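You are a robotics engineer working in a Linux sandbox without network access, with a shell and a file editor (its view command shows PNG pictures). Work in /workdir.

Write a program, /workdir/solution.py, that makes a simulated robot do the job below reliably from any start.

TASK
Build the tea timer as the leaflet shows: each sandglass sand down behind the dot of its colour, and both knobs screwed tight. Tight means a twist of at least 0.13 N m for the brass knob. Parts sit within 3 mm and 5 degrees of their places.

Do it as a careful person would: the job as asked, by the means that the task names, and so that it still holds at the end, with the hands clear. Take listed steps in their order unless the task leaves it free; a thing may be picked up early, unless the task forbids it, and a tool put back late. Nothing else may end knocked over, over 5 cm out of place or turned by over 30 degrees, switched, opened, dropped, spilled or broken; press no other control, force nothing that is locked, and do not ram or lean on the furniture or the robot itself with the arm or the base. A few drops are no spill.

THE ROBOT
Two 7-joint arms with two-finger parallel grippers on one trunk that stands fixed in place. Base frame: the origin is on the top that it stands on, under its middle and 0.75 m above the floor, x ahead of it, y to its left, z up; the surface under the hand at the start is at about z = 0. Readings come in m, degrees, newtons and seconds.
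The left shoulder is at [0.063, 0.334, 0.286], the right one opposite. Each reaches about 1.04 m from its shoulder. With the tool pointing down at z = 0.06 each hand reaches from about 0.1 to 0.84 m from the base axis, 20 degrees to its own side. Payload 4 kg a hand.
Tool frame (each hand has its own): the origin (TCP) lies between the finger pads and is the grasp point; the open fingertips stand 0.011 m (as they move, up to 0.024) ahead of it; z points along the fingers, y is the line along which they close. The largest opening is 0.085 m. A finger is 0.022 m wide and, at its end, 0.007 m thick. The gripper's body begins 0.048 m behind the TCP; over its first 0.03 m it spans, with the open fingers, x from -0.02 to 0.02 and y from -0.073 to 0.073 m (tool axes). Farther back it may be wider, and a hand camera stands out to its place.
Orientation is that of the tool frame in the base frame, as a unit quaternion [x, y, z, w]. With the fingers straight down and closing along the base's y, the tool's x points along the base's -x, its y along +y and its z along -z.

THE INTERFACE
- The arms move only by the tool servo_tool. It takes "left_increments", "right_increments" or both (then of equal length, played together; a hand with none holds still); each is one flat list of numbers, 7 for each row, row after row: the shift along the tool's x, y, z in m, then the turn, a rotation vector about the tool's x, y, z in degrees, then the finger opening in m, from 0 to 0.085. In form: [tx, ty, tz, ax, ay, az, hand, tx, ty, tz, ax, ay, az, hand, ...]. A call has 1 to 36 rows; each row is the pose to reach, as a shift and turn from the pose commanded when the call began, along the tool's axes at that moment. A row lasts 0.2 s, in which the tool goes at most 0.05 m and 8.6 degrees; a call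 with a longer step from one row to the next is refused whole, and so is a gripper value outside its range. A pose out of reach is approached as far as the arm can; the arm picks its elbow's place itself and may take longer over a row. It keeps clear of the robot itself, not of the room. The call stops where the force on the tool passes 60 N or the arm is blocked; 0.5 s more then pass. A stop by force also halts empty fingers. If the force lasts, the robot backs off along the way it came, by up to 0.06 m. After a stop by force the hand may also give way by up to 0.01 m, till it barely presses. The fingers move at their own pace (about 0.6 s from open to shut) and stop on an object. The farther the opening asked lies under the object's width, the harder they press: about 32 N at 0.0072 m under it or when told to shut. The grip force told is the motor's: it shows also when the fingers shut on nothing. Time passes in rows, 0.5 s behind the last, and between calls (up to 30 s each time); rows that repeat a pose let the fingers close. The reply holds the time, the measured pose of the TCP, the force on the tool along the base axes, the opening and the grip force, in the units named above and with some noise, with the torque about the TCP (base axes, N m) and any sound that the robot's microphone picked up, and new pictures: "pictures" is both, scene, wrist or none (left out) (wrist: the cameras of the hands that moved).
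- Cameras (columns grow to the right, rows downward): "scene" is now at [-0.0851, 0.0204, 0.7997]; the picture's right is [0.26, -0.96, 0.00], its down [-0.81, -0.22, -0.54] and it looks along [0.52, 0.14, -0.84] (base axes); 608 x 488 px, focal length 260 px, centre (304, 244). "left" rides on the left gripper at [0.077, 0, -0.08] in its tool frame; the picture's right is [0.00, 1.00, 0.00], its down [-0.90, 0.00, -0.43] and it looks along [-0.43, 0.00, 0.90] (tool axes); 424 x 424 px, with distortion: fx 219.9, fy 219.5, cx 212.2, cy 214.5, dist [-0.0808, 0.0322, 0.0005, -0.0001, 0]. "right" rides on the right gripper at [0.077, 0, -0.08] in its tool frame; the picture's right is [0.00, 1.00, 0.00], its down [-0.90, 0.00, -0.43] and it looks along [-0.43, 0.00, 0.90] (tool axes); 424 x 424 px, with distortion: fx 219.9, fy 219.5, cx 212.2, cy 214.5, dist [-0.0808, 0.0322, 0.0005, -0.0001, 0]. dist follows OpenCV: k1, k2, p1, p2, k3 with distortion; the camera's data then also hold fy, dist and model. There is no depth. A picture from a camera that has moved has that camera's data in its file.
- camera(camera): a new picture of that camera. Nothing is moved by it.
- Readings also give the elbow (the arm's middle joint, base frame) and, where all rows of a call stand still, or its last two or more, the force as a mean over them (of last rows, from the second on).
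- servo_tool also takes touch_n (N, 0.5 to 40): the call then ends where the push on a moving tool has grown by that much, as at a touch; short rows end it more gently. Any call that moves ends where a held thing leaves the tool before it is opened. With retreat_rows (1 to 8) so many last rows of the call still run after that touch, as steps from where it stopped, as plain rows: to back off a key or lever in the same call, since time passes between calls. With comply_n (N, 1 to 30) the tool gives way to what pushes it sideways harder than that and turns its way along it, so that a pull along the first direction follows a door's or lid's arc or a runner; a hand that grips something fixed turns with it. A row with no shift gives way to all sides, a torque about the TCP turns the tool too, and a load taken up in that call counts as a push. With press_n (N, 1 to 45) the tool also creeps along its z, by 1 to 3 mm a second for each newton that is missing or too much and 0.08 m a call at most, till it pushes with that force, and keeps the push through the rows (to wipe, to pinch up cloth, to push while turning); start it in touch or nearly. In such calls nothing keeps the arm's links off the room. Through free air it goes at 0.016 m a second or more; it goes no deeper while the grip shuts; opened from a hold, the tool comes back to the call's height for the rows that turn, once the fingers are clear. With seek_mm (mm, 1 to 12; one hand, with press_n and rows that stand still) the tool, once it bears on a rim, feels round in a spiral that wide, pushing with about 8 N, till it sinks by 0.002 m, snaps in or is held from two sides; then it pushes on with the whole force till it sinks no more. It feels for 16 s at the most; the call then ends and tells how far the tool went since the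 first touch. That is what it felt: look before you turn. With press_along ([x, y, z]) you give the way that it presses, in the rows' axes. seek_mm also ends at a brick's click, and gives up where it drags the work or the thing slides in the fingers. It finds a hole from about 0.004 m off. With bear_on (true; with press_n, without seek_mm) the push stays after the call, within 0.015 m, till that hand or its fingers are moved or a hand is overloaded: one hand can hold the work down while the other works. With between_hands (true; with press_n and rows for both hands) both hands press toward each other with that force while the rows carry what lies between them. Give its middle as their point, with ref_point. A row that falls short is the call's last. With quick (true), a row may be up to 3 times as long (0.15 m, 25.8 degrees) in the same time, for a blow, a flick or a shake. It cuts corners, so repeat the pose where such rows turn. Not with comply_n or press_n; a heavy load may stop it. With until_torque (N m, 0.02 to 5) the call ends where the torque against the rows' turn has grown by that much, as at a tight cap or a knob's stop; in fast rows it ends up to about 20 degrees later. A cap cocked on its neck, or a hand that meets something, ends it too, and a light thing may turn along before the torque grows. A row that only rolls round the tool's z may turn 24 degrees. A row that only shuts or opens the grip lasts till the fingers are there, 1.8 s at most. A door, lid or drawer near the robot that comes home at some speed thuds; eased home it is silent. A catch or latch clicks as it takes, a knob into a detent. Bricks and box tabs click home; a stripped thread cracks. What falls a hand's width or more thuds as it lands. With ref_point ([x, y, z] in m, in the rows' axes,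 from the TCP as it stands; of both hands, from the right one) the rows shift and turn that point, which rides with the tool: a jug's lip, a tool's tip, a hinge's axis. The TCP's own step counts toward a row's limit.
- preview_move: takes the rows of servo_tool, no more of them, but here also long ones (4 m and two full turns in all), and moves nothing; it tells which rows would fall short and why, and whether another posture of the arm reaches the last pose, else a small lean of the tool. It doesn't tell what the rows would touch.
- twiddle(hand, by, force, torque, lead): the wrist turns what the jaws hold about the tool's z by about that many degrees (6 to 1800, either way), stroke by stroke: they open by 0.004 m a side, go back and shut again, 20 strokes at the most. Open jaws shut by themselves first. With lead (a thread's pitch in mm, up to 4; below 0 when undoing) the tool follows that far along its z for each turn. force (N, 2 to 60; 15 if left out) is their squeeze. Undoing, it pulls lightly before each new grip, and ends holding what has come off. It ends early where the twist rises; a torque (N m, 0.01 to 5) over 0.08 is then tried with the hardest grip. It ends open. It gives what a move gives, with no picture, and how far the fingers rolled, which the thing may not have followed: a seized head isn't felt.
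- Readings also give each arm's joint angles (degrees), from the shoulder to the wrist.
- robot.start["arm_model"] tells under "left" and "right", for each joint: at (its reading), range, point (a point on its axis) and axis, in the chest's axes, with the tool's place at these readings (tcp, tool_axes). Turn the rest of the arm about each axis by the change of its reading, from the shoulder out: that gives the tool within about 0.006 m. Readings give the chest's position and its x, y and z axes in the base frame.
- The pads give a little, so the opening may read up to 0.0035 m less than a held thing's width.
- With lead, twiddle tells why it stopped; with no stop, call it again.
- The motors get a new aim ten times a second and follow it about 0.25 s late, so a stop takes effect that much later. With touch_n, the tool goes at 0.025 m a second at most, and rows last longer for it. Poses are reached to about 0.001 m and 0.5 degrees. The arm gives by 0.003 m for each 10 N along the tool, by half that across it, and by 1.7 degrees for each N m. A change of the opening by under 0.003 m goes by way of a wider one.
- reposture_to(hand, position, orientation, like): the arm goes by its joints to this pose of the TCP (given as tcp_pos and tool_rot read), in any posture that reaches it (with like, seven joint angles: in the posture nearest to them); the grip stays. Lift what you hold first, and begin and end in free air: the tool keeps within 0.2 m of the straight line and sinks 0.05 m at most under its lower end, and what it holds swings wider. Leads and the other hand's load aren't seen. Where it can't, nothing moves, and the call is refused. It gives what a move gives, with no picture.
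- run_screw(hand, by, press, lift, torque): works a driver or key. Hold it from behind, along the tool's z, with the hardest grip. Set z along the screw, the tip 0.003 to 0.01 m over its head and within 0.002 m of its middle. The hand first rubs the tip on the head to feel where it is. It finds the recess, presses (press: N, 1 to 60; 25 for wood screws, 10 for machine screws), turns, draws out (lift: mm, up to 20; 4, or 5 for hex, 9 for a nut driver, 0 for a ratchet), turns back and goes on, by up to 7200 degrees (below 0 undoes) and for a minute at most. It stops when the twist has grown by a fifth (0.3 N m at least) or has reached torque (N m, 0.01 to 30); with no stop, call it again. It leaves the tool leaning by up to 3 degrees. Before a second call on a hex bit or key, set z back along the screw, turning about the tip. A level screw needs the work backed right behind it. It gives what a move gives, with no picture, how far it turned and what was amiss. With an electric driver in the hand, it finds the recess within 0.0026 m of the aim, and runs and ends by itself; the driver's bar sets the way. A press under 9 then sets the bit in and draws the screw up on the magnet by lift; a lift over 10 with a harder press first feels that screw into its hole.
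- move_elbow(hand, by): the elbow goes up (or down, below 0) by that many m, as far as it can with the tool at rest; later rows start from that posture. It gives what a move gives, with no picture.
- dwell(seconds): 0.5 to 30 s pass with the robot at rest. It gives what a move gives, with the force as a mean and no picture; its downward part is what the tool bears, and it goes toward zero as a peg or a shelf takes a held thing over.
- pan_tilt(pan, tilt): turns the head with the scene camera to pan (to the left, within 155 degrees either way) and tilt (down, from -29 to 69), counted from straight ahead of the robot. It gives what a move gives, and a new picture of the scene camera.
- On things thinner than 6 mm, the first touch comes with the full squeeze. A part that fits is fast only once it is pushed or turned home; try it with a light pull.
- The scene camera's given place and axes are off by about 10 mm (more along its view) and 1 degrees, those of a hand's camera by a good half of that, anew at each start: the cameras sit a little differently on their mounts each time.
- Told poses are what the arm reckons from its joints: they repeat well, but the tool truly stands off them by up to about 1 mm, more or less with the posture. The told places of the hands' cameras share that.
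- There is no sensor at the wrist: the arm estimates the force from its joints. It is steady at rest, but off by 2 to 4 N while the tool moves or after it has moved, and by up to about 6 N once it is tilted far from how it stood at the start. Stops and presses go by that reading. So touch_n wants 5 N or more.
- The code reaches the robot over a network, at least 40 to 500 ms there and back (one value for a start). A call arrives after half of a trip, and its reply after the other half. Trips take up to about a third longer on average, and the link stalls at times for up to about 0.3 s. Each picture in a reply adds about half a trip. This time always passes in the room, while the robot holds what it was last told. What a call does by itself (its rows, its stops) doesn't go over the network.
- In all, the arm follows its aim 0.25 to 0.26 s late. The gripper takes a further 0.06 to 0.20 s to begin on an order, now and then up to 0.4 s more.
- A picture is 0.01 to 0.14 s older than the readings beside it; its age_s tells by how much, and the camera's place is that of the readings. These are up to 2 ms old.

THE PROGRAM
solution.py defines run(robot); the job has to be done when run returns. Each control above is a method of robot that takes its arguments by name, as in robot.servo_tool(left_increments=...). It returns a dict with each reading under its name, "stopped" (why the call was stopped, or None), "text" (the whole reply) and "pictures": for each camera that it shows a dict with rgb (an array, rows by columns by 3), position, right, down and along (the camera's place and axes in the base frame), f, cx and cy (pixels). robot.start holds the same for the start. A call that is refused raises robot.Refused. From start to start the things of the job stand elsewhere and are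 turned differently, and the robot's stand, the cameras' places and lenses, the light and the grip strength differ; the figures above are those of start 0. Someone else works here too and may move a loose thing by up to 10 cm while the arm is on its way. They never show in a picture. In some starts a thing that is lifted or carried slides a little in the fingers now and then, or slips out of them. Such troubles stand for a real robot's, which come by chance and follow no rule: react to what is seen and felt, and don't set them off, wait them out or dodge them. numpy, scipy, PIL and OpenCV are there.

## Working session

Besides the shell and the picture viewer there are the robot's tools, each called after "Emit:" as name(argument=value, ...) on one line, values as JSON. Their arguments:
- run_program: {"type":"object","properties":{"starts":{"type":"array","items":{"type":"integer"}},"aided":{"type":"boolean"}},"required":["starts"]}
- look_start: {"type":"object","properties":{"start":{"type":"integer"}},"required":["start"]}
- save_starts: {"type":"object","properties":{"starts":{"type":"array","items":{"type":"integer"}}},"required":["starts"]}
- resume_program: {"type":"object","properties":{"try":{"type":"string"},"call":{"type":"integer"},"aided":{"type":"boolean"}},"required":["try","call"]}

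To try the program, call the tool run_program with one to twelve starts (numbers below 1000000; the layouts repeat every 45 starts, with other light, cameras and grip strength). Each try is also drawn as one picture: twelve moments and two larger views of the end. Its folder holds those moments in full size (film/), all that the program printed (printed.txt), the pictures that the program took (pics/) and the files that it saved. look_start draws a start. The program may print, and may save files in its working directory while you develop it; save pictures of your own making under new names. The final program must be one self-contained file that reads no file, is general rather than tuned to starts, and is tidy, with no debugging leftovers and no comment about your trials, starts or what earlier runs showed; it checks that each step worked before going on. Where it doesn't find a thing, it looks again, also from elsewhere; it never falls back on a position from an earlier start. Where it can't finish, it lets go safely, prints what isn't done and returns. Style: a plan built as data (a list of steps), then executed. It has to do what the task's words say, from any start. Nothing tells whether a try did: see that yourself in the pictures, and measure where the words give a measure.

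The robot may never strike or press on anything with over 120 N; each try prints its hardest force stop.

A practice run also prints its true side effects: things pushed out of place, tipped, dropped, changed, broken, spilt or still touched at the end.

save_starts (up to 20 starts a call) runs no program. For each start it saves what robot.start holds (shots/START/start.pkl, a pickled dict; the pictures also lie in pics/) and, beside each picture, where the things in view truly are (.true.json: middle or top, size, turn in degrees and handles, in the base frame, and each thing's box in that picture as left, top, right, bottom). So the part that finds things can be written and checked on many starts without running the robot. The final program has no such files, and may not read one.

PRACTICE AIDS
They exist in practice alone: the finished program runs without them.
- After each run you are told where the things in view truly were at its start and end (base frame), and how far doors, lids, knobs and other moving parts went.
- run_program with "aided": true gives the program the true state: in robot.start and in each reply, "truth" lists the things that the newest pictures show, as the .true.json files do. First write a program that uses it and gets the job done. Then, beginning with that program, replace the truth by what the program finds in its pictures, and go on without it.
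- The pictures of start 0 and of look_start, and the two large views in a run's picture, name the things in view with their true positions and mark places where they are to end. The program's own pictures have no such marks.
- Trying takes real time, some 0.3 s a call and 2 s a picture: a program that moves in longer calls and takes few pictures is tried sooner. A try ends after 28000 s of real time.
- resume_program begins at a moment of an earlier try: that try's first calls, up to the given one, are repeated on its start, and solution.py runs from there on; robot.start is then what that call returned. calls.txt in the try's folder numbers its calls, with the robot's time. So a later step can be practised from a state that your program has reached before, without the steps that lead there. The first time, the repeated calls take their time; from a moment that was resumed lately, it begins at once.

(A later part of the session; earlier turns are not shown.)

View /workdir/v/a.png

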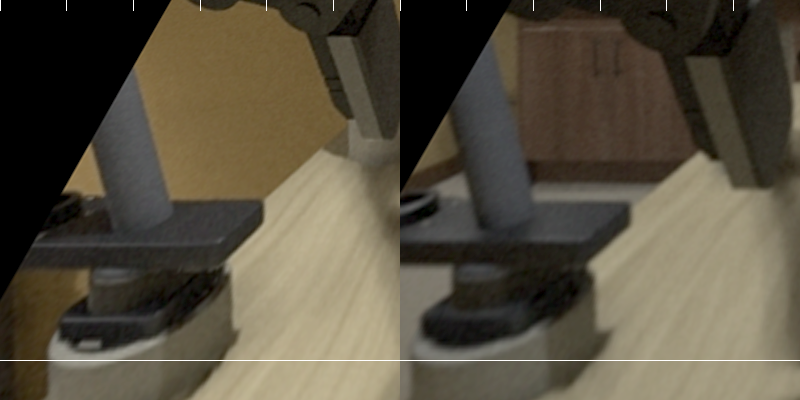

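```bash
cd /workdir && ls -la . dev runs && cat dev/base.py
```

```text
.:
total 52
drwxr-xr-x  8 agent agent 4096 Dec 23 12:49 .
drwxr-xr-x 22 root  root  4096 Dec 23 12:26 ..
drwxr-xr-x  2 agent agent 4096 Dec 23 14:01 dev
-rw-r--r--  1 agent agent  517 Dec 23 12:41 mont.py
drwxr-xr-x  2 agent agent 4096 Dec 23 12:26 pics
drwxr-xr-x  9 agent agent 4096 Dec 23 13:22 runs
drwxr-xr-x 49 agent agent 4096 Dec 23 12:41 shots
-rw-r--r--  1 agent agent 4146 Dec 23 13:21 solution.py
drwxr-xr-x  3 agent agent 4096 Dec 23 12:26 start0
-rw-r--r--  1 agent agent  442 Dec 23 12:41 tab.py
drwxr-xr-x  2 agent agent 4096 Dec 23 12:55 v

dev:
total 36
drwxr-xr-x 2 agent agent 4096 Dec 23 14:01 .
drwxr-xr-x 8 agent agent 4096 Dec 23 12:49 ..
-rw-r--r-- 1 agent agent 3394 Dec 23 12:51 base.py
-rw-r--r-- 1 agent agent  767 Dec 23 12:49 kin.py
-rw-r--r-- 1 agent agent 1476 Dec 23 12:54 m1.py
-rw-r--r-- 1 agent agent  789 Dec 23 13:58 m2.py
-rw-r--r-- 1 agent agent 1377 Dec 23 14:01 m3.py
-rw-r--r-- 1 agent agent  801 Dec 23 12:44 show.py
-rw-r--r-- 1 agent agent 1544 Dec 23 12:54 vis0.py

runs:
total 36
drwxr-xr-x 9 agent agent 4096 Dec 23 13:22 .
drwxr-xr-x 8 agent agent 4096 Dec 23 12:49 ..
drwxr-xr-x 3 agent agent 4096 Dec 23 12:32 002_start1
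drwxr-xr-x 4 agent agent 4096 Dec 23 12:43 005_start0
drwxr-xr-x 4 agent agent 4096 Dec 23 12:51 006_start0
drwxr-xr-x 4 agent agent 4096 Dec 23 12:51 006_start44
drwxr-xr-x 4 agent agent 4096 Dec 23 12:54 007_start0
drwxr-xr-x 4 agent agent 4096 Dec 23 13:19 008_start29
drwxr-xr-x 4 agent agent 4096 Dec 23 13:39 009_start29
import numpy as np, cv2, pickle, time
from scipy.spatial.transform import Rotation as Rot
np.set_printoptions(precision=4,suppress=True,linewidth=200)
DOWN = np.array([[-1.,0,0],[0,1,0],[0,0,-1]])
def rz(a): return Rot.from_euler('z',a,degrees=True).as_matrix()
def ry(a): return Rot.from_euler('y',a,degrees=True).as_matrix()
def rx(a): return Rot.from_euler('x',a,degrees=True).as_matrix()
def wrap(a): return (a+180)%360-180
def planar(h,p,R,sw=0):
    S=np.array([0.06,0.33 if h=='left' else -0.33,0.2858]);a,b=0.4208,0.3144
    W=p-0.3095*R[:,2]; d=W-S; L=np.linalg.norm(d); n=d/L
    up=np.array([0,0,1.])-n*n[2]; up/=np.linalg.norm(up); up=Rot.from_rotvec(n*np.radians(sw)).apply(up)
    c=(a*a+L*L-b*b)/(2*L); E=S+c*n+np.sqrt(max(a*a-c*c,1e-6))*up
    u=(E-S)/a; f=(W-E)/b; out=[]
    for s in(1,-1):
        q1=np.degrees(np.arctan2(s*u[1],s*u[0])); q2=s*np.degrees(np.arccos(u[2])); M=rz(q1)@ry(q2); g=M.T@f
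        q3=np.degrees(np.arctan2(g[1],g[0])); q4=np.degrees(np.arccos(np.clip(g[2],-1,1))); M=(M@rz(q3)@ry(q4)).T@R@rz(180)
        for t in(1,-1):
            q6=t*np.degrees(np.arccos(M[2,2])); q5=np.degrees(np.arctan2(t*M[1,2],t*M[0,2])); q7=np.degrees(np.arctan2(t*M[2,1],-t*M[2,0]))
            sg=np.array([-1,1,1,1,1,1,1]) if h=='left' else np.array([1,1,-1,1,-1,1,-1])
            out.append(np.array([q1,q2,q3,q4,q5,q6,q7])*sg)
    return min(out,key=lambda q:abs(q[2])+abs(q[4]))
class H:
    def __init__(s,robot):
        s.r=robot; s.last=robot.start; s.n=0
        s.open={'left':0.085,'right':0.085}; s.t=time.time()
    def pose(s,h):
        return np.array(s.last[h+'_tcp_pos']),Rot.from_quat(s.last[h+'_tool_rot']).as_matrix()
    def say(s,h,tag=''):
        l=s.last; print(f"{tag:8s} t={l['time_s']:.1f} real={time.time()-s.t:.0f} {h} p={l[h+'_tcp_pos']} q={l[h+'_joint angles']} e={l[h+'_elbow']} F={l[h+'_ft_force']} o={l[h+'_opening']} g={l[h+'_grip_force']}",l['stopped'] or '')
    def jump(s,h,p,R,sw=0,like=None):
        p=np.array(p,float); q=planar(h,p,R,sw) if like is None else np.array(like)
        try: s.last=s.r.reposture_to(hand=h,position=[float(x) for x in p],orientation=[float(x) for x in Rot.from_matrix(R).as_quat()],like=[float(x) for x in q])
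        except s.r.Refused as e: print('REFUSED',p,q,e); return False
        print('   like',np.round(q)); s.say(h,'jump'); return True
    def move(s,h,p,R=None,op=None,step=0.04,hold=1,**kw):
        p=np.array(p,float)
        for _ in range(5):
            p0,R0=s.pose(h)
            if R is None: R=R0
            if op is not None: s.open[h]=op
            d=R0.T@(p-p0); w=Rot.from_matrix(R0.T@R).as_rotvec(degrees=True)
            n=int(max(1,np.ceil(np.linalg.norm(d)/step),np.ceil(np.linalg.norm(w)/8)))
            rows=[[*(d*i/n),*(w*i/n),s.open[h]] for i in range(1,n+1)]
            more=len(rows)>36-hold
            rows=rows[:36-hold]; rows+= [rows[-1]]*hold
            s.last=s.r.servo_tool(**{h+'_increments':[float(x) for r in rows for x in r]},**kw)
            s.say(h,'move')
            if not more or s.last['stopped']: break
        return s.last
    def snap(s,h,name):
        r=s.r.camera(camera=h); pic=r['pictures'][h]; s.truth=r.get('truth')
        pickle.dump({'pic':pic,'hand':h,'pose':s.pose(h) if h!='scene' else None,'reply':{k:v for k,v in s.last.items() if k!='pictures'},'truth':r.get('truth')},open(f'{name}.pkl','wb'))
        return pic
```

```bash
cd /workdir && cat dev/kin.py dev/vis0.py dev/show.py dev/m1.py dev/m3.py tab.py mont.py
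```

```text
import numpy as np
from scipy.spatial.transform import Rotation
def turn(axis,deg):
    return Rotation.from_rotvec(np.multiply.outer(np.radians(deg),np.asarray(axis,float))).as_matrix()
class Chain:
    def __init__(s,m,chest):
        s.at=np.array(m['at']); s.lim=np.array(m['range']); s.pt=np.array(m['point'])+chest; s.ax=np.array(m['axis']); s.ax/=np.linalg.norm(s.ax,axis=1)[:,None]
        s.tcp=np.array(m['tcp'])+chest; s.R=Rotation.from_matrix(np.array(m['tool_axes']).T).as_matrix()
    def fk(s,q):
        R=np.eye(3);t=np.zeros(3);P=[];A=[]
        for i in range(7):
            P.append(R@s.pt[i]+t);A.append(R@s.ax[i])
            r=turn(s.ax[i],q[i]-s.at[i]); t=R@(s.pt[i]-r@s.pt[i])+t; R=R@r
        return np.array(P),np.array(A),R@s.tcp+t,R@s.R
import numpy as np, cv2, pickle
from scipy.spatial.transform import Rotation as Rot
from scipy.optimize import least_squares
np.set_printoptions(precision=4,suppress=True,linewidth=200)
class Cam:
    def __init__(s,pic):
        s.rgb=pic['rgb']; s.p=np.array(pic['position']); s.R=Rot.from_matrix(np.c_[pic['right'],pic['down'],pic['along']]).as_matrix()
        s.K=np.array([[pic['f'],0,pic['cx']],[0,pic.get('fy',pic['f']),pic['cy']],[0,0,1]]); s.d=np.array(pic.get('dist',np.zeros(5)),float)
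        s.p0,s.R0=s.p.copy(),s.R.copy()
    def set(s,x):
        s.p=s.p0+s.R0@x[:3]; s.R=s.R0@Rot.from_rotvec(x[3:6]).as_matrix(); return s
    def proj(s,P):
        c=(np.asarray(P,float)-s.p)@s.R; x=c[...,0]/c[...,2]; y=c[...,1]/c[...,2]; r=x*x+y*y; k1,k2,p1,p2,k3=s.d
        g=1+r*(k1+r*(k2+r*k3)); 
        return np.stack([(x*g+2*p1*x*y+p2*(r+2*x*x))*s.K[0,0]+s.K[0,2],(y*g+p1*(r+2*y*y)+2*p2*x*y)*s.K[1,1]+s.K[1,2]],-1)
    def ray(s,uv):
        n=cv2.undistortPointsIter(np.array(uv,float).reshape(-1,1,2),s.K,s.d,None,None,(3,30,1e-9)).reshape(-1,2)
        d=np.c_[n,np.ones(len(n))]@s.R.T; return d/np.linalg.norm(d,axis=1)[:,None]
    def plane(s,o,a,b,w,h,res):
        u,v=np.meshgrid((np.arange(w)-w/2+.5)*res,(np.arange(h)-h/2+.5)*res)
        uv=s.proj(np.array(o)+u[...,None]*np.array(a)+v[...,None]*np.array(b)).astype(np.float32)
        return cv2.remap(s.rgb,uv[...,0],uv[...,1],cv2.INTER_CUBIC)
def load(f): return Cam(pickle.load(open(f,'rb'))['pic'])
def g(im): return (255*(im[...,::-1]/255.)**0.65).astype(np.uint8)
import pickle,sys,cv2,numpy as np
# show.py out scale cols files...
out=sys.argv[1]; sc=float(sys.argv[2]); cols=int(sys.argv[3]); ims=[]
for f in sys.argv[4:]:
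    if f.endswith('.pkl'): im=pickle.load(open(f,'rb'))['pic']['rgb'][...,::-1]
    else: im=cv2.imread(f)
    if im.shape[0]==424: im=im[::-1,::-1]
    im=cv2.resize(np.ascontiguousarray(im),None,fx=sc,fy=sc,interpolation=cv2.INTER_CUBIC)
    im=(255*(im/255.)**0.65).astype(np.uint8)
    cv2.putText(im,f.split('/')[-1][:-4],(5,18),0,0.6,(255,255,255),1)
    ims.append(im)
H=max(i.shape[0] for i in ims);W=max(i.shape[1] for i in ims)
ims=[cv2.copyMakeBorder(i,0,H-i.shape[0],0,W-i.shape[1],0) for i in ims]
while len(ims)%cols: ims.append(ims[0]*0)
cv2.imwrite(out,np.vstack([np.hstack(ims[i:i+cols]) for i in range(0,len(ims),cols)]))
from vis0 import *
R='/workdir/runs/007_start0/'
C=[load(R+f'foot{i}.pkl') for i in range(6)]+[load(R+'side0.pkl'),load('/workdir/runs/005_start0/d.pkl'),load('/workdir/runs/005_start0/c.pkl')]
obs=[]
for c in C:
    im=cv2.GaussianBlur(c.rgb.astype(np.float32),(0,0),0.7)+3; l=np.log(im); ch=np.dstack([l[...,0]-l[...,1],l[...,2]-l[...,1]])
    o=[]
    for k,y in enumerate((0.09,0.05,0.01)):
        uv=c.proj([0.217,y,0.02]); yy,xx=np.mgrid[:424,:424]; near=np.hypot(xx-uv[0],yy-uv[1])<16
        bg=np.median(ch[(np.hypot(xx-uv[0],yy-uv[1])<20)],0)
        d=ch-bg; e=[-d[...,0],-d[...,1],d[...,0]][k]; e=e*near
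        m=e>0.5*np.percentile(e[near],95); n,lab,st,ce=cv2.connectedComponentsWithStats(m.astype(np.uint8)); j=1+np.argmax(st[1:,4]); o.append(ce[j])
        u,v=np.round(ce[j]).astype(int); print(c.rgb[v,u],ch[v,u].round(2),end=' | ')
    print(bg.round(2)); obs.append(o)
obs=np.array(obs)
def res(x): return np.concatenate([(c.set(x).proj(x[6:].reshape(3,3))-o).ravel() for c,o in zip(C,obs)]+[x[:3]/0.005*.2,x[3:6]/0.01*.2])
r=least_squares(res,np.r_[np.zeros(6),np.array([[0.217,y,0.02] for y in (0.09,0.05,0.01)]).ravel()],x_scale=1e-3)
print(r.x[:6],r.x[6:].reshape(3,3)); print(r.fun[:-6].reshape(-1,6).round(2))
np.save('/workdir/v/calL.npy',r.x[:6])
z=r.x[6:].reshape(3,3)[:,2].mean()
cv2.imwrite('/workdir/v/a.png',g(np.vstack([np.hstack([C[i].set(r.x).plane([0.245,0.05,z],[0,-1,0],[-1,0,0],800,400,0.00025) for i in p]) for p in((0,2),(7,4))])))
from kin import *
from vis0 import *
import re
d=pickle.load(open('/workdir/shots/29/start.pkl','rb'))
C={h:Chain(d['arm_model'][h],np.array(d['chest position'])) for h in('left','right')}
def sim(c,q,q1,W):
    _,_,p0,R0=c.fk(q);_,_,p1,R1=c.fk(q1); w=Rot.from_matrix(R1@R0.T).as_rotvec(); q=q.copy()
    for t in np.linspace(0,1,21)[1:]:
        for _ in range(2):
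            P,A,p,R=c.fk(q); J=np.r_[np.cross(A,p-P).T,A.T]
            e=np.r_[p0+(p1-p0)*t-p,Rot.from_matrix(Rot.from_rotvec(w*t).as_matrix()@R0@R.T).as_rotvec()]
            q+=np.degrees(W*np.linalg.lstsq(J*W,e,rcond=None)[0])
    return q
last={}
for f in('007_start0','008_start29'):
  n=0
  for l in open(f'/workdir/runs/{f}/printed.txt'):
    m=re.match(r'(\w+)\s+t=.*? (left|right) p=.*?q=(\[.*?\])',l)
    if not m: continue
    q=np.array(eval(m[3]))
    if m[1]=='move' and m[2] in last and np.abs(q-last[m[2]]).max()>20 and n<14:
        n+=1; print(m[2],(q-last[m[2]]).round(0),(sim(C[m[2]],last[m[2]],q,np.ones(7))-q).round(1))
    last[m[2]]=q
R='/workdir/runs/008_start29/'
ims=[load(R+n+'.pkl').plane([0.05,0,0.12],[1,0,0],[0,0,-1],400,400,0.00075) for n in('wovermyellow','woverk0')]
for im in ims:
    for k in range(-3,4): cv2.line(im,(int(200+k*66.7),0),(int(200+k*66.7),10),(255,255,255))
    cv2.line(im,(0,360),(400,360),(255,255,255))
cv2.imwrite('/workdir/v/a.png',g(np.hstack(ims)))
import json,pickle,sys
for s in range(47):
    t=json.load(open(f'shots/{s}/pics/000_scene.true.json'))['things']
    d=pickle.load(open(f'shots/{s}/start.pkl','rb'))
    o=[]
    for x in t:
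        n=x['name']
        if any(k in n for k in('sandglass','pillar','plate','knob')):
            c=x['centre']; o.append(f"{n.split()[0][:2]}({c[0]*1000:.0f},{c[1]*1000:.0f},{c[2]*1000:.0f}|{x['yaw']:.0f},{x['tilt']})")
    print(s,' '.join(o))
import pickle,sys,cv2,numpy as np
ss=list(map(int,sys.argv[2:]))
ims=[]
for s in ss:
    d=pickle.load(open(f'shots/{s}/start.pkl','rb'))
    im=d['pictures']['scene']['rgb'][...,::-1]
    c=cv2.resize(im[170:370,170:490],None,fx=2.4,fy=2.4,interpolation=cv2.INTER_CUBIC)
    c=(255*(c/255.)**0.65).astype(np.uint8)
    cv2.putText(c,str(s),(5,25),0,0.9,(255,255,255),2)
    ims.append(c)
while len(ims)%2: ims.append(ims[0]*0)
cv2.imwrite(sys.argv[1],np.vstack([np.hstack(ims[i:i+2]) for i in range(0,len(ims),2)]))
```

```bash
cd /workdir && python tab.py && cat shots/0/pics/000_scene.true.json | head -c 5000 && cat solution.py
```

```text
0 re(182,305,57|-93,0) gr(218,250,56|29,0) ye(274,371,21|12,88) tu(300,-113,50|-90,0) tu(300,-198,50|-90,0) wa(182,-157,22|-90,0) br(247,-113,18|180,0) br(247,-198,18|180,0)
1 re(173,349,17|-108,96) gr(284,278,56|109,0) ye(334,317,57|-79,0) tu(358,-150,50|-92,0) tu(356,-235,50|-92,0) wa(239,-191,22|-92,0) br(375,-82,10|81,0) br(296,-215,18|74,0)
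2 re(248,267,57|-91,0) gr(282,137,48|-14,0) ye(334,245,56|145,0) tu(362,-157,50|-85,0) tu(369,-242,50|-85,0) wa(248,-212,22|-85,0) br(300,-154,18|-180,0) br(308,-235,18|-141,0) pi(301,-207,12|-85,0)
3 re(198,404,22|-179,90) gr(239,240,57|-90,0) ye(269,336,56|-50,0) tu(321,-125,50|-87,0) tu(326,-210,50|-87,0) wa(205,-177,22|-87,0) br(254,-107,18|134,0) br(274,-251,18|47,0)
4 re(268,369,57|-89,0) gr(312,226,48|-179,0) ye(373,365,57|-89,0) tu(336,-90,50|-95,0) tu(329,-174,50|-95,0) wa(215,-125,22|-95,0) br(283,-29,14|-4,90) br(281,-132,18|138,0)
5 re(265,337,22|-25,90) gr(283,247,56|37,0) ye(311,290,56|6,0) tu(334,-208,50|-100,0) tu(319,-291,50|-100,0) wa(210,-231,22|-100,0) br(274,-182,18|-154,0) br(267,-282,18|170,0)
6 re(261,344,56|-168,0) gr(274,222,48|24,0) ye(351,343,56|48,0) tu(306,-67,50|-94,0) tu(300,-151,50|-94,0) wa(185,-103,22|-94,0) br(253,-63,18|176,0) br(230,-185,18|-117,0)
7 re(170,229,56|43,0) gr(236,180,57|-87,0) ye(292,253,57|-87,0) tu(304,-210,50|-90,0) tu(304,-295,50|-90,0) wa(186,-255,22|-90,0) br(251,-210,18|180,0) br(234,-290,18|88,0)
8 re(332,376,57|-89,0) gr(378,302,57|-89,0) ye(409,384,56|-167,0) tu(337,-95,50|-92,0) tu(334,-180,50|-92,0) wa(218,-136,22|-92,0) br(384,-18,10|-179,0) br(281,-178,18|178,0) sa(383,337,8|-89,0)
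9 re(320,274,21|-42,89) gr(327,167,56|-109,0) ye(352,212,56|-15,0) tu(341,-257,50|-110,0) tu(311,-337,50|-110,0) wa(215,-258,22|-110,0) br(295,-214,18|-6,0) br(279,-275,18|161,0) pi(264,-276,12|-110,0)
10 re(258,272,57|-92,0) gr(257,125,48|-96,0) ye(344,295,56|-137,0) tu(364,-198,50|-90,0) tu(364,-283,50|-90,0) wa(246,-244,22|-90,0) br(329,-134,10|119,0) br(311,-284,18|-180,0)
11 re(251,230,20|78,90) gr(233,178,57|-81,0) ye(282,257,57|-81,0) tu(338,-206,50|-89,0) tu(339,-291,50|-89,0) wa(220,-253,22|-89,0) br(345,-135,10|-30,0) br(277,-266,18|-163,0)
12 re(164,282,57|-90,0) gr(209,207,57|-90,0) ye(269,276,57|-90,0) tu(324,-204,50|-94,0) tu(318,-288,50|-94,0) wa(203,-240,22|-94,0) br(271,-200,18|176,0) br(251,-318,18|134,0)
13 re(273,199,56|16,0) gr(279,126,57|-101,0) ye(335,208,56|126,0) tu(352,-212,50|-91,0) tu(350,-297,50|-91,0) wa(233,-255,22|-91,0) br(293,-224,18|-114,0) br(304,-320,18|-110,0) pi(286,-255,12|-91,0)
14 re(211,232,57|-89,0) gr(253,197,56|15,0) ye(316,228,57|-89,0) tu(364,-210,50|-117,0) tu(325,-286,50|-117,0) wa(238,-197,22|-117,0) br(334,-178,18|14,0) br(262,-277,18|126,0) pi(285,-221,12|-117,0)
15 re(257,237,56|-163,0) gr(210,115,48|-52,0) ye(315,219,25|145,83) tu(342,-199,50|-105,0) tu(320,-281,50|-105,0) wa(216,-212,22|-105,0) br(291,-185,18|165,0) br(278,-242,18|144,0)
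16 re(268,272,57|-86,0) gr(288,130,48|-154,0) ye(346,256,56|-117,0) tu(367,-187,50|-90,0) tu(367,-272,50|-90,0) wa(249,-232,22|-90,0) br(376,-28,10|-62,0) br(303,-239,18|69,0)
17 re(199,179,56|-42,0) gr(260,14,27|153,68) ye(284,170,57|-86,0) tu(289,-278,50|-77,0) tu(308,-361,50|-77,0) wa(184,-348,22|-77,0) br(238,-290,18|-167,0) br(260,-411,18|-87,0)
18 re(214,308,57|-97,0) gr(229,201,56|-57,0) ye(307,315,56|-170,0) tu(345,-117,50|-84,0) tu(354,-202,50|-84,0) wa(232,-174,22|-84,0) br(292,-123,18|-174,0) br(301,-207,18|-174,0)
19 re(292,322,12|-84,90) gr(351,220,20|-98,90) ye(334,259,57|-95,0) tu(360,-191,50|-89,0) tu(362,-276,50|-89,0) wa(243,-239,22|-89,0) br(210,-62,10|55,0) br(309,-277,18|-179,0)
20 re(216,385,56|-80,0) gr(236,230,48|141,0) ye(296,461,22|2,90) tu(289,-104,50|-91,0) tu(288,-189,50|-91,0) wa(170,-147,22|-91,0) br(236,-103,18|179,0) br(235,-188,18|179,0)
21 re(238,229,56|-100,0) gr(352,163,20|86,90) ye(324,261,57|-80,0) tu(357,-187,50|-85,0) tu(364,-272,50|-85,0) wa(243,-243,22|-85,0) br(317,-210,18|161,0) br(327,-332,13|-175,90) pi(296,-238,12|-85,0)
22 re(168,326,12|-134,90) gr(166,202,20|65,90) ye(298,240,57|-91,0) tu(307,-180,50|-90,0) tu(307,-265,50|-90,0) wa(189,-226,22|-90,0) br(235,-152,18|-88,0) br(252,-317,10|-14,6)
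23 re(186,276,57|-96,0) gr(266,118,48|10,0) ye(290,260,57|-96,0) tu(308,-168,50|-80,0) tu(323,-251,50|-80,0) wa(199,-232,22|-80,0) br(256,-177,18|-170,0) br(252,-227,18|99,0)
24 re(317,375,57|-89,0) gr(373,208,12|-1,90) ye(398,387,56|9,0) tu(377,-102,50|-93,0) tu(373,-187,50|-93,0) wa(257,-141,22|-93,0) br(324,-30,10|34,0) br(316,-212,18|-22,0)
25 re(271,202,19|58,100) gr(314,50,56|31,0) ye(303,125,20|122,90) tu(382,-302,50|-91,0) tu(380,-387,50|-91,0) wa(263,-345,22|-91,0) br(308,-247,10|14,0) br(327,-386,18|179,0)
26 re(227,272,57|-89,0) gr(263,115,26|-55,69) ye(332,269,57|-89,0) tu(370,-185,50|-86,0) tu(376,-270,50|-86,0) wa(256,-240,22|-86,0) br(306,-157,18|-140,0) br(334,-332,13|1,90)
27 re(266,263,57|-91,0) gr(318,236,56|12,0) ye(371,257,57|-91,0) tu(335,-174,50|-84,0) tu(344,-258,50|-84,0) wa(223,-231,22|-84,0) br(282,-179,18|-174,0) br(278,-293,18|16,0)
28 re(234,232,56|53,0) gr(299,135,48|-128,0) ye(330,255,56|150,0) tu(339,-165,50|-97,0) tu(329,-249,50|-97,0) wa(216,-196,22|-97,0) br(286,-159,18|173,0) br(254,-276,18|79,0)
29 re(286,282,57|-91,0) gr(329,206,57|-91,0) ye(391,275,57|-91,0) tu(356,-200,50|-89,0) tu(357,-285,50|-89,0) wa(239,-247,22|-89,0) br(303,-201,18|-179,0) br(300,-266,18|-143,0)
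30 re(295,331,20|58,90) gr(248,259,56|-87,0) ye(333,340,57|-103,0) tu(364,-67,50|-84,0) tu(373,-152,50|-84,0) wa(252,-124,22|-84,0) br(313,-43,18|-178,0) br(320,-157,18|-174,0)
31 re(242,278,57|-88,0) gr(375,30,48|-180,0) ye(347,276,57|-88,0) tu(385,-181,50|-90,0) tu(386,-266,50|-90,0) wa(268,-227,22|-90,0) br(337,-130,13|-180,90) br(325,-291,18|-27,0) sa(293,240,8|-88,0)
32 re(208,326,57|-88,0) gr(327,172,48|-22,0) ye(313,324,57|-88,0) tu(333,-130,50|-103,0) tu(313,-213,50|-103,0) wa(208,-147,22|-103,0) br(282,-118,18|167,0) br(279,-168,18|-89,0)
33 re(198,251,56|41,0) gr(246,126,28|133,78) ye(315,261,57|-96,0) tu(338,-155,50|-91,0) tu(336,-240,50|-91,0) wa(219,-198,22|-91,0) br(285,-154,18|179,0) br(287,-275,18|96,0)
34 re(251,319,57|-91,0) gr(375,126,48|-62,0) ye(362,341,56|-20,0) tu(338,-167,50|-91,0) tu(337,-252,50|-91,0) wa(219,-210,22|-91,0) br(390,-61,10|-32,0) br(284,-251,18|179,0) sa(300,278,8|-91,0)
35 re(256,320,56|-125,0) gr(276,237,57|-92,0) ye(339,305,57|-92,0) tu(377,-158,50|-100,0) tu(361,-241,50|-100,0) wa(252,-181,22|-100,0) br(322,-118,18|156,0) br(309,-232,18|170,0) sa(283,272,8|-92,0)
36 re(255,265,57|-90,0) gr(224,137,48|-180,0) ye(360,260,57|-90,0) tu(389,-208,50|-92,0) tu(386,-293,50|-92,0) wa(270,-250,22|-92,0) br(378,-122,10|117,0) br(333,-254,18|40,0)
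37 re(151,161,20|-31,90) gr(227,143,57|-99,0) ye(266,136,20|152,90) tu(296,-257,50|-89,0) tu(297,-342,50|-89,0) wa(178,-304,22|-89,0) br(276,-179,10|-80,0) br(233,-305,18|-73,0)
38 re(256,175,20|-151,90) gr(297,255,20|-7,90) ye(323,266,57|-73,0) tu(345,-180,50|-103,0) tu(325,-263,50|-103,0) wa(220,-197,22|-103,0) br(293,-168,18|167,0) br(277,-289,18|-76,0)
39 re(211,161,56|-37,0) gr(171,45,17|-28,97) ye(305,172,57|-92,0) tu(368,-308,50|-107,0) tu(344,-389,50|-107,0) wa(242,-317,22|-107,0) br(307,-289,18|97,0) br(310,-342,18|-122,0) pi(293,-332,12|-107,0)
40 re(243,221,57|-88,0) gr(367,62,12|-169,90) ye(342,244,56|98,0) tu(315,-256,50|-94,0) tu(310,-341,50|-94,0) wa(194,-293,22|-94,0) br(277,-178,10|-129,0) br(257,-337,18|176,0) sa(294,182,8|-88,0)
41 re(263,265,57|-86,0) gr(295,216,56|-19,0) ye(368,268,57|-86,0) tu(377,-207,50|-100,0) tu(362,-290,50|-100,0) wa(253,-229,22|-100,0) br(327,-143,13|163,90) br(320,-205,18|48,0) sa(316,229,8|-86,0)
42 re(218,196,57|-84,0) gr(280,99,56|-136,0) ye(290,228,56|31,0) tu(370,-255,50|-94,0) tu(365,-339,50|-94,0) wa(249,-292,22|-94,0) br(317,-251,18|176,0) br(312,-336,18|176,0) pi(302,-295,12|-94,0)
43 re(233,220,57|-85,0) gr(289,188,56|-19,0) ye(338,224,57|-85,0) tu(367,-257,50|-88,0) tu(369,-342,50|-88,0) wa(250,-305,22|-88,0) br(314,-259,18|-178,0) br(323,-326,18|132,0)
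44 re(181,155,57|-85,0) gr(216,111,56|109,0) ye(241,104,25|-2,82) tu(324,-274,50|-82,0) tu(335,-359,50|-82,0) wa(213,-336,22|-82,0) br(259,-285,18|-85,0) br(288,-387,18|-16,0)
45 re(182,305,57|-93,0) gr(218,250,56|29,0) ye(274,371,21|12,88) tu(300,-113,50|-90,0) tu(300,-198,50|-90,0) wa(182,-157,22|-90,0) br(247,-113,18|180,0) br(247,-198,18|180,0)
46 re(173,349,17|-108,96) gr(284,278,56|109,0) ye(334,317,57|-79,0) tu(358,-150,50|-92,0) tu(356,-235,50|-92,0) wa(239,-191,22|-92,0) br(375,-82,10|81,0) br(296,-215,18|74,0) sa(287,272,8|-79,0)
{"time_s": 0.0, "things": [{"name": "red sandglass", "centre": [0.182, 0.305, 0.057], "size": [0.024, 0.024, 0.096], "yaw": -93.0, "tilt": 0, "foot_top_z": [0.009, 0.105], "box": [231, 273, 244, 292]}, {"name": "green sandglass", "centre": [0.218, 0.25, 0.056], "size": [0.024, 0.024, 0.096], "yaw": 29.0, "tilt": 0, "foot_top_z": [0.008, 0.104], "box": [253, 267, 264, 286]}, {"name": "yellow sandglass", "centre": [0.274, 0.371, 0.021], "size": [0.024, 0.024, 0.096], "yaw": 12.0, "tilt": 88, "foot_top_z": [0.006, 0.036], "box": [219, 255, 247, 263]}, {"name": "turned pillar", "centre": [0.3, -0.113, 0.05], "size": [0.02, 0.02, 0.085], "yaw": -90.0, "tilt": 0, "foot_top_z": [0.008, 0.093], "box": [371, 273, 383, 290]}, {"name": "turned pillar", "centre": [0.3, -0.198, 0.05], "size": [0.02, 0.02, 0.085], "yaw": -90.0, "tilt": 0, "foot_top_z": [0.008, 0.093], "box": [397, 280, 412, 297]}, {"name": "walnut top plate", "centre": [0.182, -0.157, 0.022], "size": [0.174, 0.04, 0.011], "yaw": -90.0, "tilt": 0, "foot_top_z": [0.016, 0.027], "box": [355, 310, 416, 340]}, {"name": "brass knob", "centre": [0.247, -0.113, 0.018], "size": [0.027, 0.027, 0.019], "yaw": 180.0, "tilt": 0, "foot_top_z": [0.008, 0.027], "box": [368, 296, 377, 306]}, {"name":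 "brass knob", "centre": [0.247, -0.198, 0.018], "size": [0.027, 0.027, 0.019], "yaw": 180.0, "tilt": 0, "foot_top_z": [0.008, 0.027], "box": [395, 303, 405, 313]}, {"name": "kettle lid", "centre": [0.456, -0.122, 0.207], "handles": [[0.449, -0.125, 0.213]], "moves": "turns", "axis": [0.99, -0.16, 0.0], "pivot": [0.454, -0.134, 0.148], "now": 80.0, "shut_open": [0.0, 80.0]}, {"name": "electric kettle", "centre": [0.461, -0.09, 0.074], "size": [0.172, 0.124, 0.147], "yaw": -99.0, "tilt": 0, "foot_top_z": [0.0, 0.147], "handles": [[0.449, -0.167, 0.088]], "box": [351, 209, 408, 260]}, {"name": "bottle cap", "centre": [0.65, 0.523, 0.174], "size": [0.031, 0.031, 0.014], "yaw": -52.0, "tilt": 0, "foot_top_z": [0.167, 0.182]}, {"name": "stoneware cup", "centre": [0.419, 0.037, 0.035], "size": [0.075, 0.077, 0.071], "yaw": 111.0, "tilt": 0, "foot_top_z": [0.0, 0.071], "box": [326, 229, 349, 256]}, {"name": "tea timer leaflet", "centre": [0.632, 0.205, 0.147], "size": [0.42, 0.126, 0.293], "yaw": -90.0, "tilt": 0, "foot_top_z": [0.0, 0.293], "box": [249, 123, 373, 220]}, {"name": "kettle switch", "centre": [0.451, -0.151, 0.016], "handles": [[0.449, -0.162, 0.019]], "moves": "turns", "axis": [0.99, -0.16, 0.0], "pivot": [0.455, -0.127, 0.016], "now": 0.0, "shut_open": [0.0, 14.0]}, {"name": "stoneware cup", "centre": [0.518, 0.037, 0.035], "size": [0.075, 0.077, 0.071], "yaw": -23.0, "tilt": 0, "foot_top_z": [0.0, 0.071], "box": [331, 208, 353, 232]}, {"name": "water bottle", "centre": [0.65, 0.523, 0.089], "size": [0.058, 0.058, 0.178], "yaw": -52.0, "tilt": 0, "foot_top_z": [0.0, 0.178], "box": [222, 151, 243, 186]}]}import numpy as np, cv2, pickle, time
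from scipy.spatial.transform import Rotation as Rot
np.set_printoptions(precision=4,suppress=True,linewidth=200)
DOWN = np.array([[-1.,0,0],[0,1,0],[0,0,-1]])
def rz(a): return Rot.from_euler('z',a,degrees=True).as_matrix()
def ry(a): return Rot.from_euler('y',a,degrees=True).as_matrix()
def rx(a): return Rot.from_euler('x',a,degrees=True).as_matrix()
def wrap(a): return (a+180)%360-180
def planar(h,p,R,sw=0):
    S=np.array([0.06,0.33 if h=='left' else -0.33,0.2858]);a,b=0.4208,0.3144
    W=p-0.3095*R[:,2]; d=W-S; L=np.linalg.norm(d); n=d/L
    up=np.array([0,0,1.])-n*n[2]; up/=np.linalg.norm(up); up=Rot.from_rotvec(n*np.radians(sw)).apply(up)
    c=(a*a+L*L-b*b)/(2*L); E=S+c*n+np.sqrt(max(a*a-c*c,1e-6))*up
    u=(E-S)/a; f=(W-E)/b; out=[]
    for s in(1,-1):
        q1=np.degrees(np.arctan2(s*u[1],s*u[0])); q2=s*np.degrees(np.arccos(u[2])); M=rz(q1)@ry(q2); g=M.T@f
        q3=np.degrees(np.arctan2(g[1],g[0])); q4=np.degrees(np.arccos(np.clip(g[2],-1,1))); M=(M@rz(q3)@ry(q4)).T@R@rz(180)
        for t in(1,-1):
            q6=t*np.degrees(np.arccos(M[2,2])); q5=np.degrees(np.arctan2(t*M[1,2],t*M[0,2])); q7=np.degrees(np.arctan2(t*M[2,1],-t*M[2,0]))
            sg=np.array([-1,1,1,1,1,1,1]) if h=='left' else np.array([1,1,-1,1,-1,1,-1])
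            out.append(np.array([q1,q2,q3,q4,q5,q6,q7])*sg)
    return min(out,key=lambda q:abs(q[2])+abs(q[4]))
class H:
    def __init__(s,robot):
        s.r=robot; s.last=robot.start; s.n=0
        s.open={'left':0.085,'right':0.085}; s.t=time.time()
    def pose(s,h):
        return np.array(s.last[h+'_tcp_pos']),Rot.from_quat(s.last[h+'_tool_rot']).as_matrix()
    def say(s,h,tag=''):
        l=s.last; print(f"{tag:8s} t={l['time_s']:.1f} real={time.time()-s.t:.0f} {h} p={l[h+'_tcp_pos']} q={l[h+'_joint angles']} e={l[h+'_elbow']} F={l[h+'_ft_force']} o={l[h+'_opening']} g={l[h+'_grip_force']}",l['stopped'] or '')
    def jump(s,h,p,R,sw=0,like=None):
        p=np.array(p,float); q=planar(h,p,R,sw) if like is None else np.array(like)
        try: s.last=s.r.reposture_to(hand=h,position=[float(x) for x in p],orientation=[float(x) for x in Rot.from_matrix(R).as_quat()],like=[float(x) for x in q])
        except s.r.Refused as e: print('REFUSED',p,q,e); return False
        print('   like',np.round(q)); s.say(h,'jump'); return True
    def move(s,h,p,R=None,op=None,step=0.04,hold=1,**kw):
        p=np.array(p,float)
        for _ in range(5):
            p0,R0=s.pose(h)
            if R is None: R=R0
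            if op is not None: s.open[h]=op
            d=R0.T@(p-p0); w=Rot.from_matrix(R0.T@R).as_rotvec(degrees=True)
            n=int(max(1,np.ceil(np.linalg.norm(d)/step),np.ceil(np.linalg.norm(w)/8)))
            rows=[[*(d*i/n),*(w*i/n),s.open[h]] for i in range(1,n+1)]
            more=len(rows)>36-hold
            rows=rows[:36-hold]; rows+= [rows[-1]]*hold
            s.last=s.r.servo_tool(**{h+'_increments':[float(x) for r in rows for x in r]},**kw)
            s.say(h,'move')
            if not more or s.last['stopped']: break
        return s.last
    def snap(s,h,name):
        r=s.r.camera(camera=h); pic=r['pictures'][h]; s.truth=r.get('truth')
        pickle.dump({'pic':pic,'hand':h,'pose':s.pose(h) if h!='scene' else None,'reply':{k:v for k,v in s.last.items() if k!='pictures'},'truth':r.get('truth')},open(f'{name}.pkl','wb'))
        return pic
def run(robot):
    h=H(robot); h.open['right']=0.04
    def txt(): print('   TXT',[l for l in h.last['text'].split('\n') if not l.startswith(('left_','right_','chest','head','time'))],h.last['right_wrist_torque'],[k for k in h.last if not k.startswith(('left_','right_','chest','head','time'))])
    def truth(hand,name):
        h.snap(hand,name); print('   TRUTH',[(t['name'],t['centre'],t['yaw'],t['tilt']) for t in h.truth if any(k in t['name'] for k in('knob','foot'))])
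    def back():
        p=h.pose('right')[0]; h.move('right',p,rz(-45)@DOWN)
    for tq in (0.16,0.16,0.22,0.3,0.45,0.7):
        back()
        h.last=robot.twiddle(hand='right',by=360,force=15,torque=tq,lead=1.0); h.say('right',f'tw {tq}'); txt(); truth('right',f'tw{tq}')
```

View /workdir/start0/pics/000_scene.png

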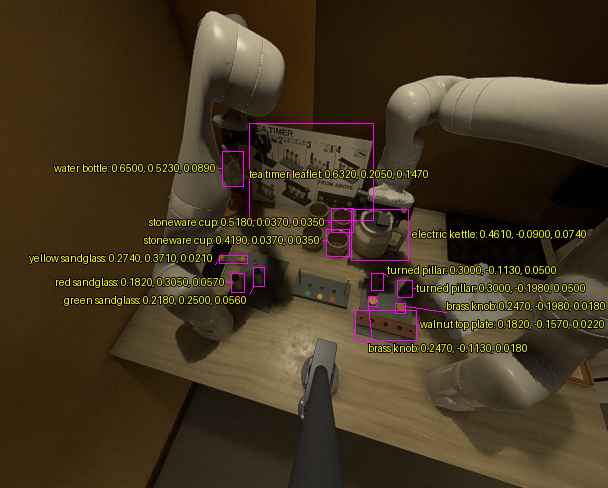

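```bash
cd /workdir && python dev/show.py v/a.png 1 4 runs/008_start29/{pregreen,heldgreen,overgreen,wovergreen,prep0,heldp0,preplate,heldplate,overplate,woverplate,prek0,woverk0}.pkl; ls runs/008_start29 | tr '\n' ' '
```

```text
calls.txt donegreen.pkl donek0.pkl donek1.pkl donep0.pkl donep1.pkl doneplate.pkl donered.pkl doneyellow.pkl film film.png heldgreen.pkl heldk0.pkl heldk1.pkl heldp0.pkl heldp1.pkl heldplate.pkl heldred.pkl heldyellow.pkl ingreen.pkl ink0.pkl ink1.pkl inp0.pkl inp1.pkl inplate.pkl inred.pkl inyellow.pkl overgreen.pkl overk0.pkl overk1.pkl overp0.pkl overp1.pkl overplate.pkl overred.pkl overyellow.pkl pics pregreen.pkl prek0.pkl prek1.pkl prep0.pkl prep1.pkl preplate.pkl prered.pkl preyellow.pkl printed.txt showglass.pkl showknob.pkl showpillar.pkl solution.py touchgreen.pkl touchk0.pkl touchk1.pkl touchplate.pkl touchred.pkl touchyellow.pkl tw00.pkl tw01.pkl tw02.pkl tw10.pkl tw11.pkl tw12.pkl woverk0.pkl woverk1.pkl wovermgreen.pkl wovermred.pkl wovermyellow.pkl woverp0.pkl woverp1.pkl x.pkl Traceback (most recent call last):
  File "/workdir/dev/show.py", line 5, in <module>
    if f.endswith('.pkl'): im=pickle.load(open(f,'rb'))['pic']['rgb'][...,::-1]
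                                          ~~~~^^^^^^^^
FileNotFoundError: [Errno 2] No such file or directory: 'runs/008_start29/wovergreen.pkl'
```

```bash
cd /workdir && python dev/show.py v/a.png 1 4 runs/008_start29/{pregreen,heldgreen,overgreen,wovermgreen,prep0,heldp0,preplate,heldplate,overplate,overk0,prek0,woverk0}.pkl
```

```text
(no output)
```

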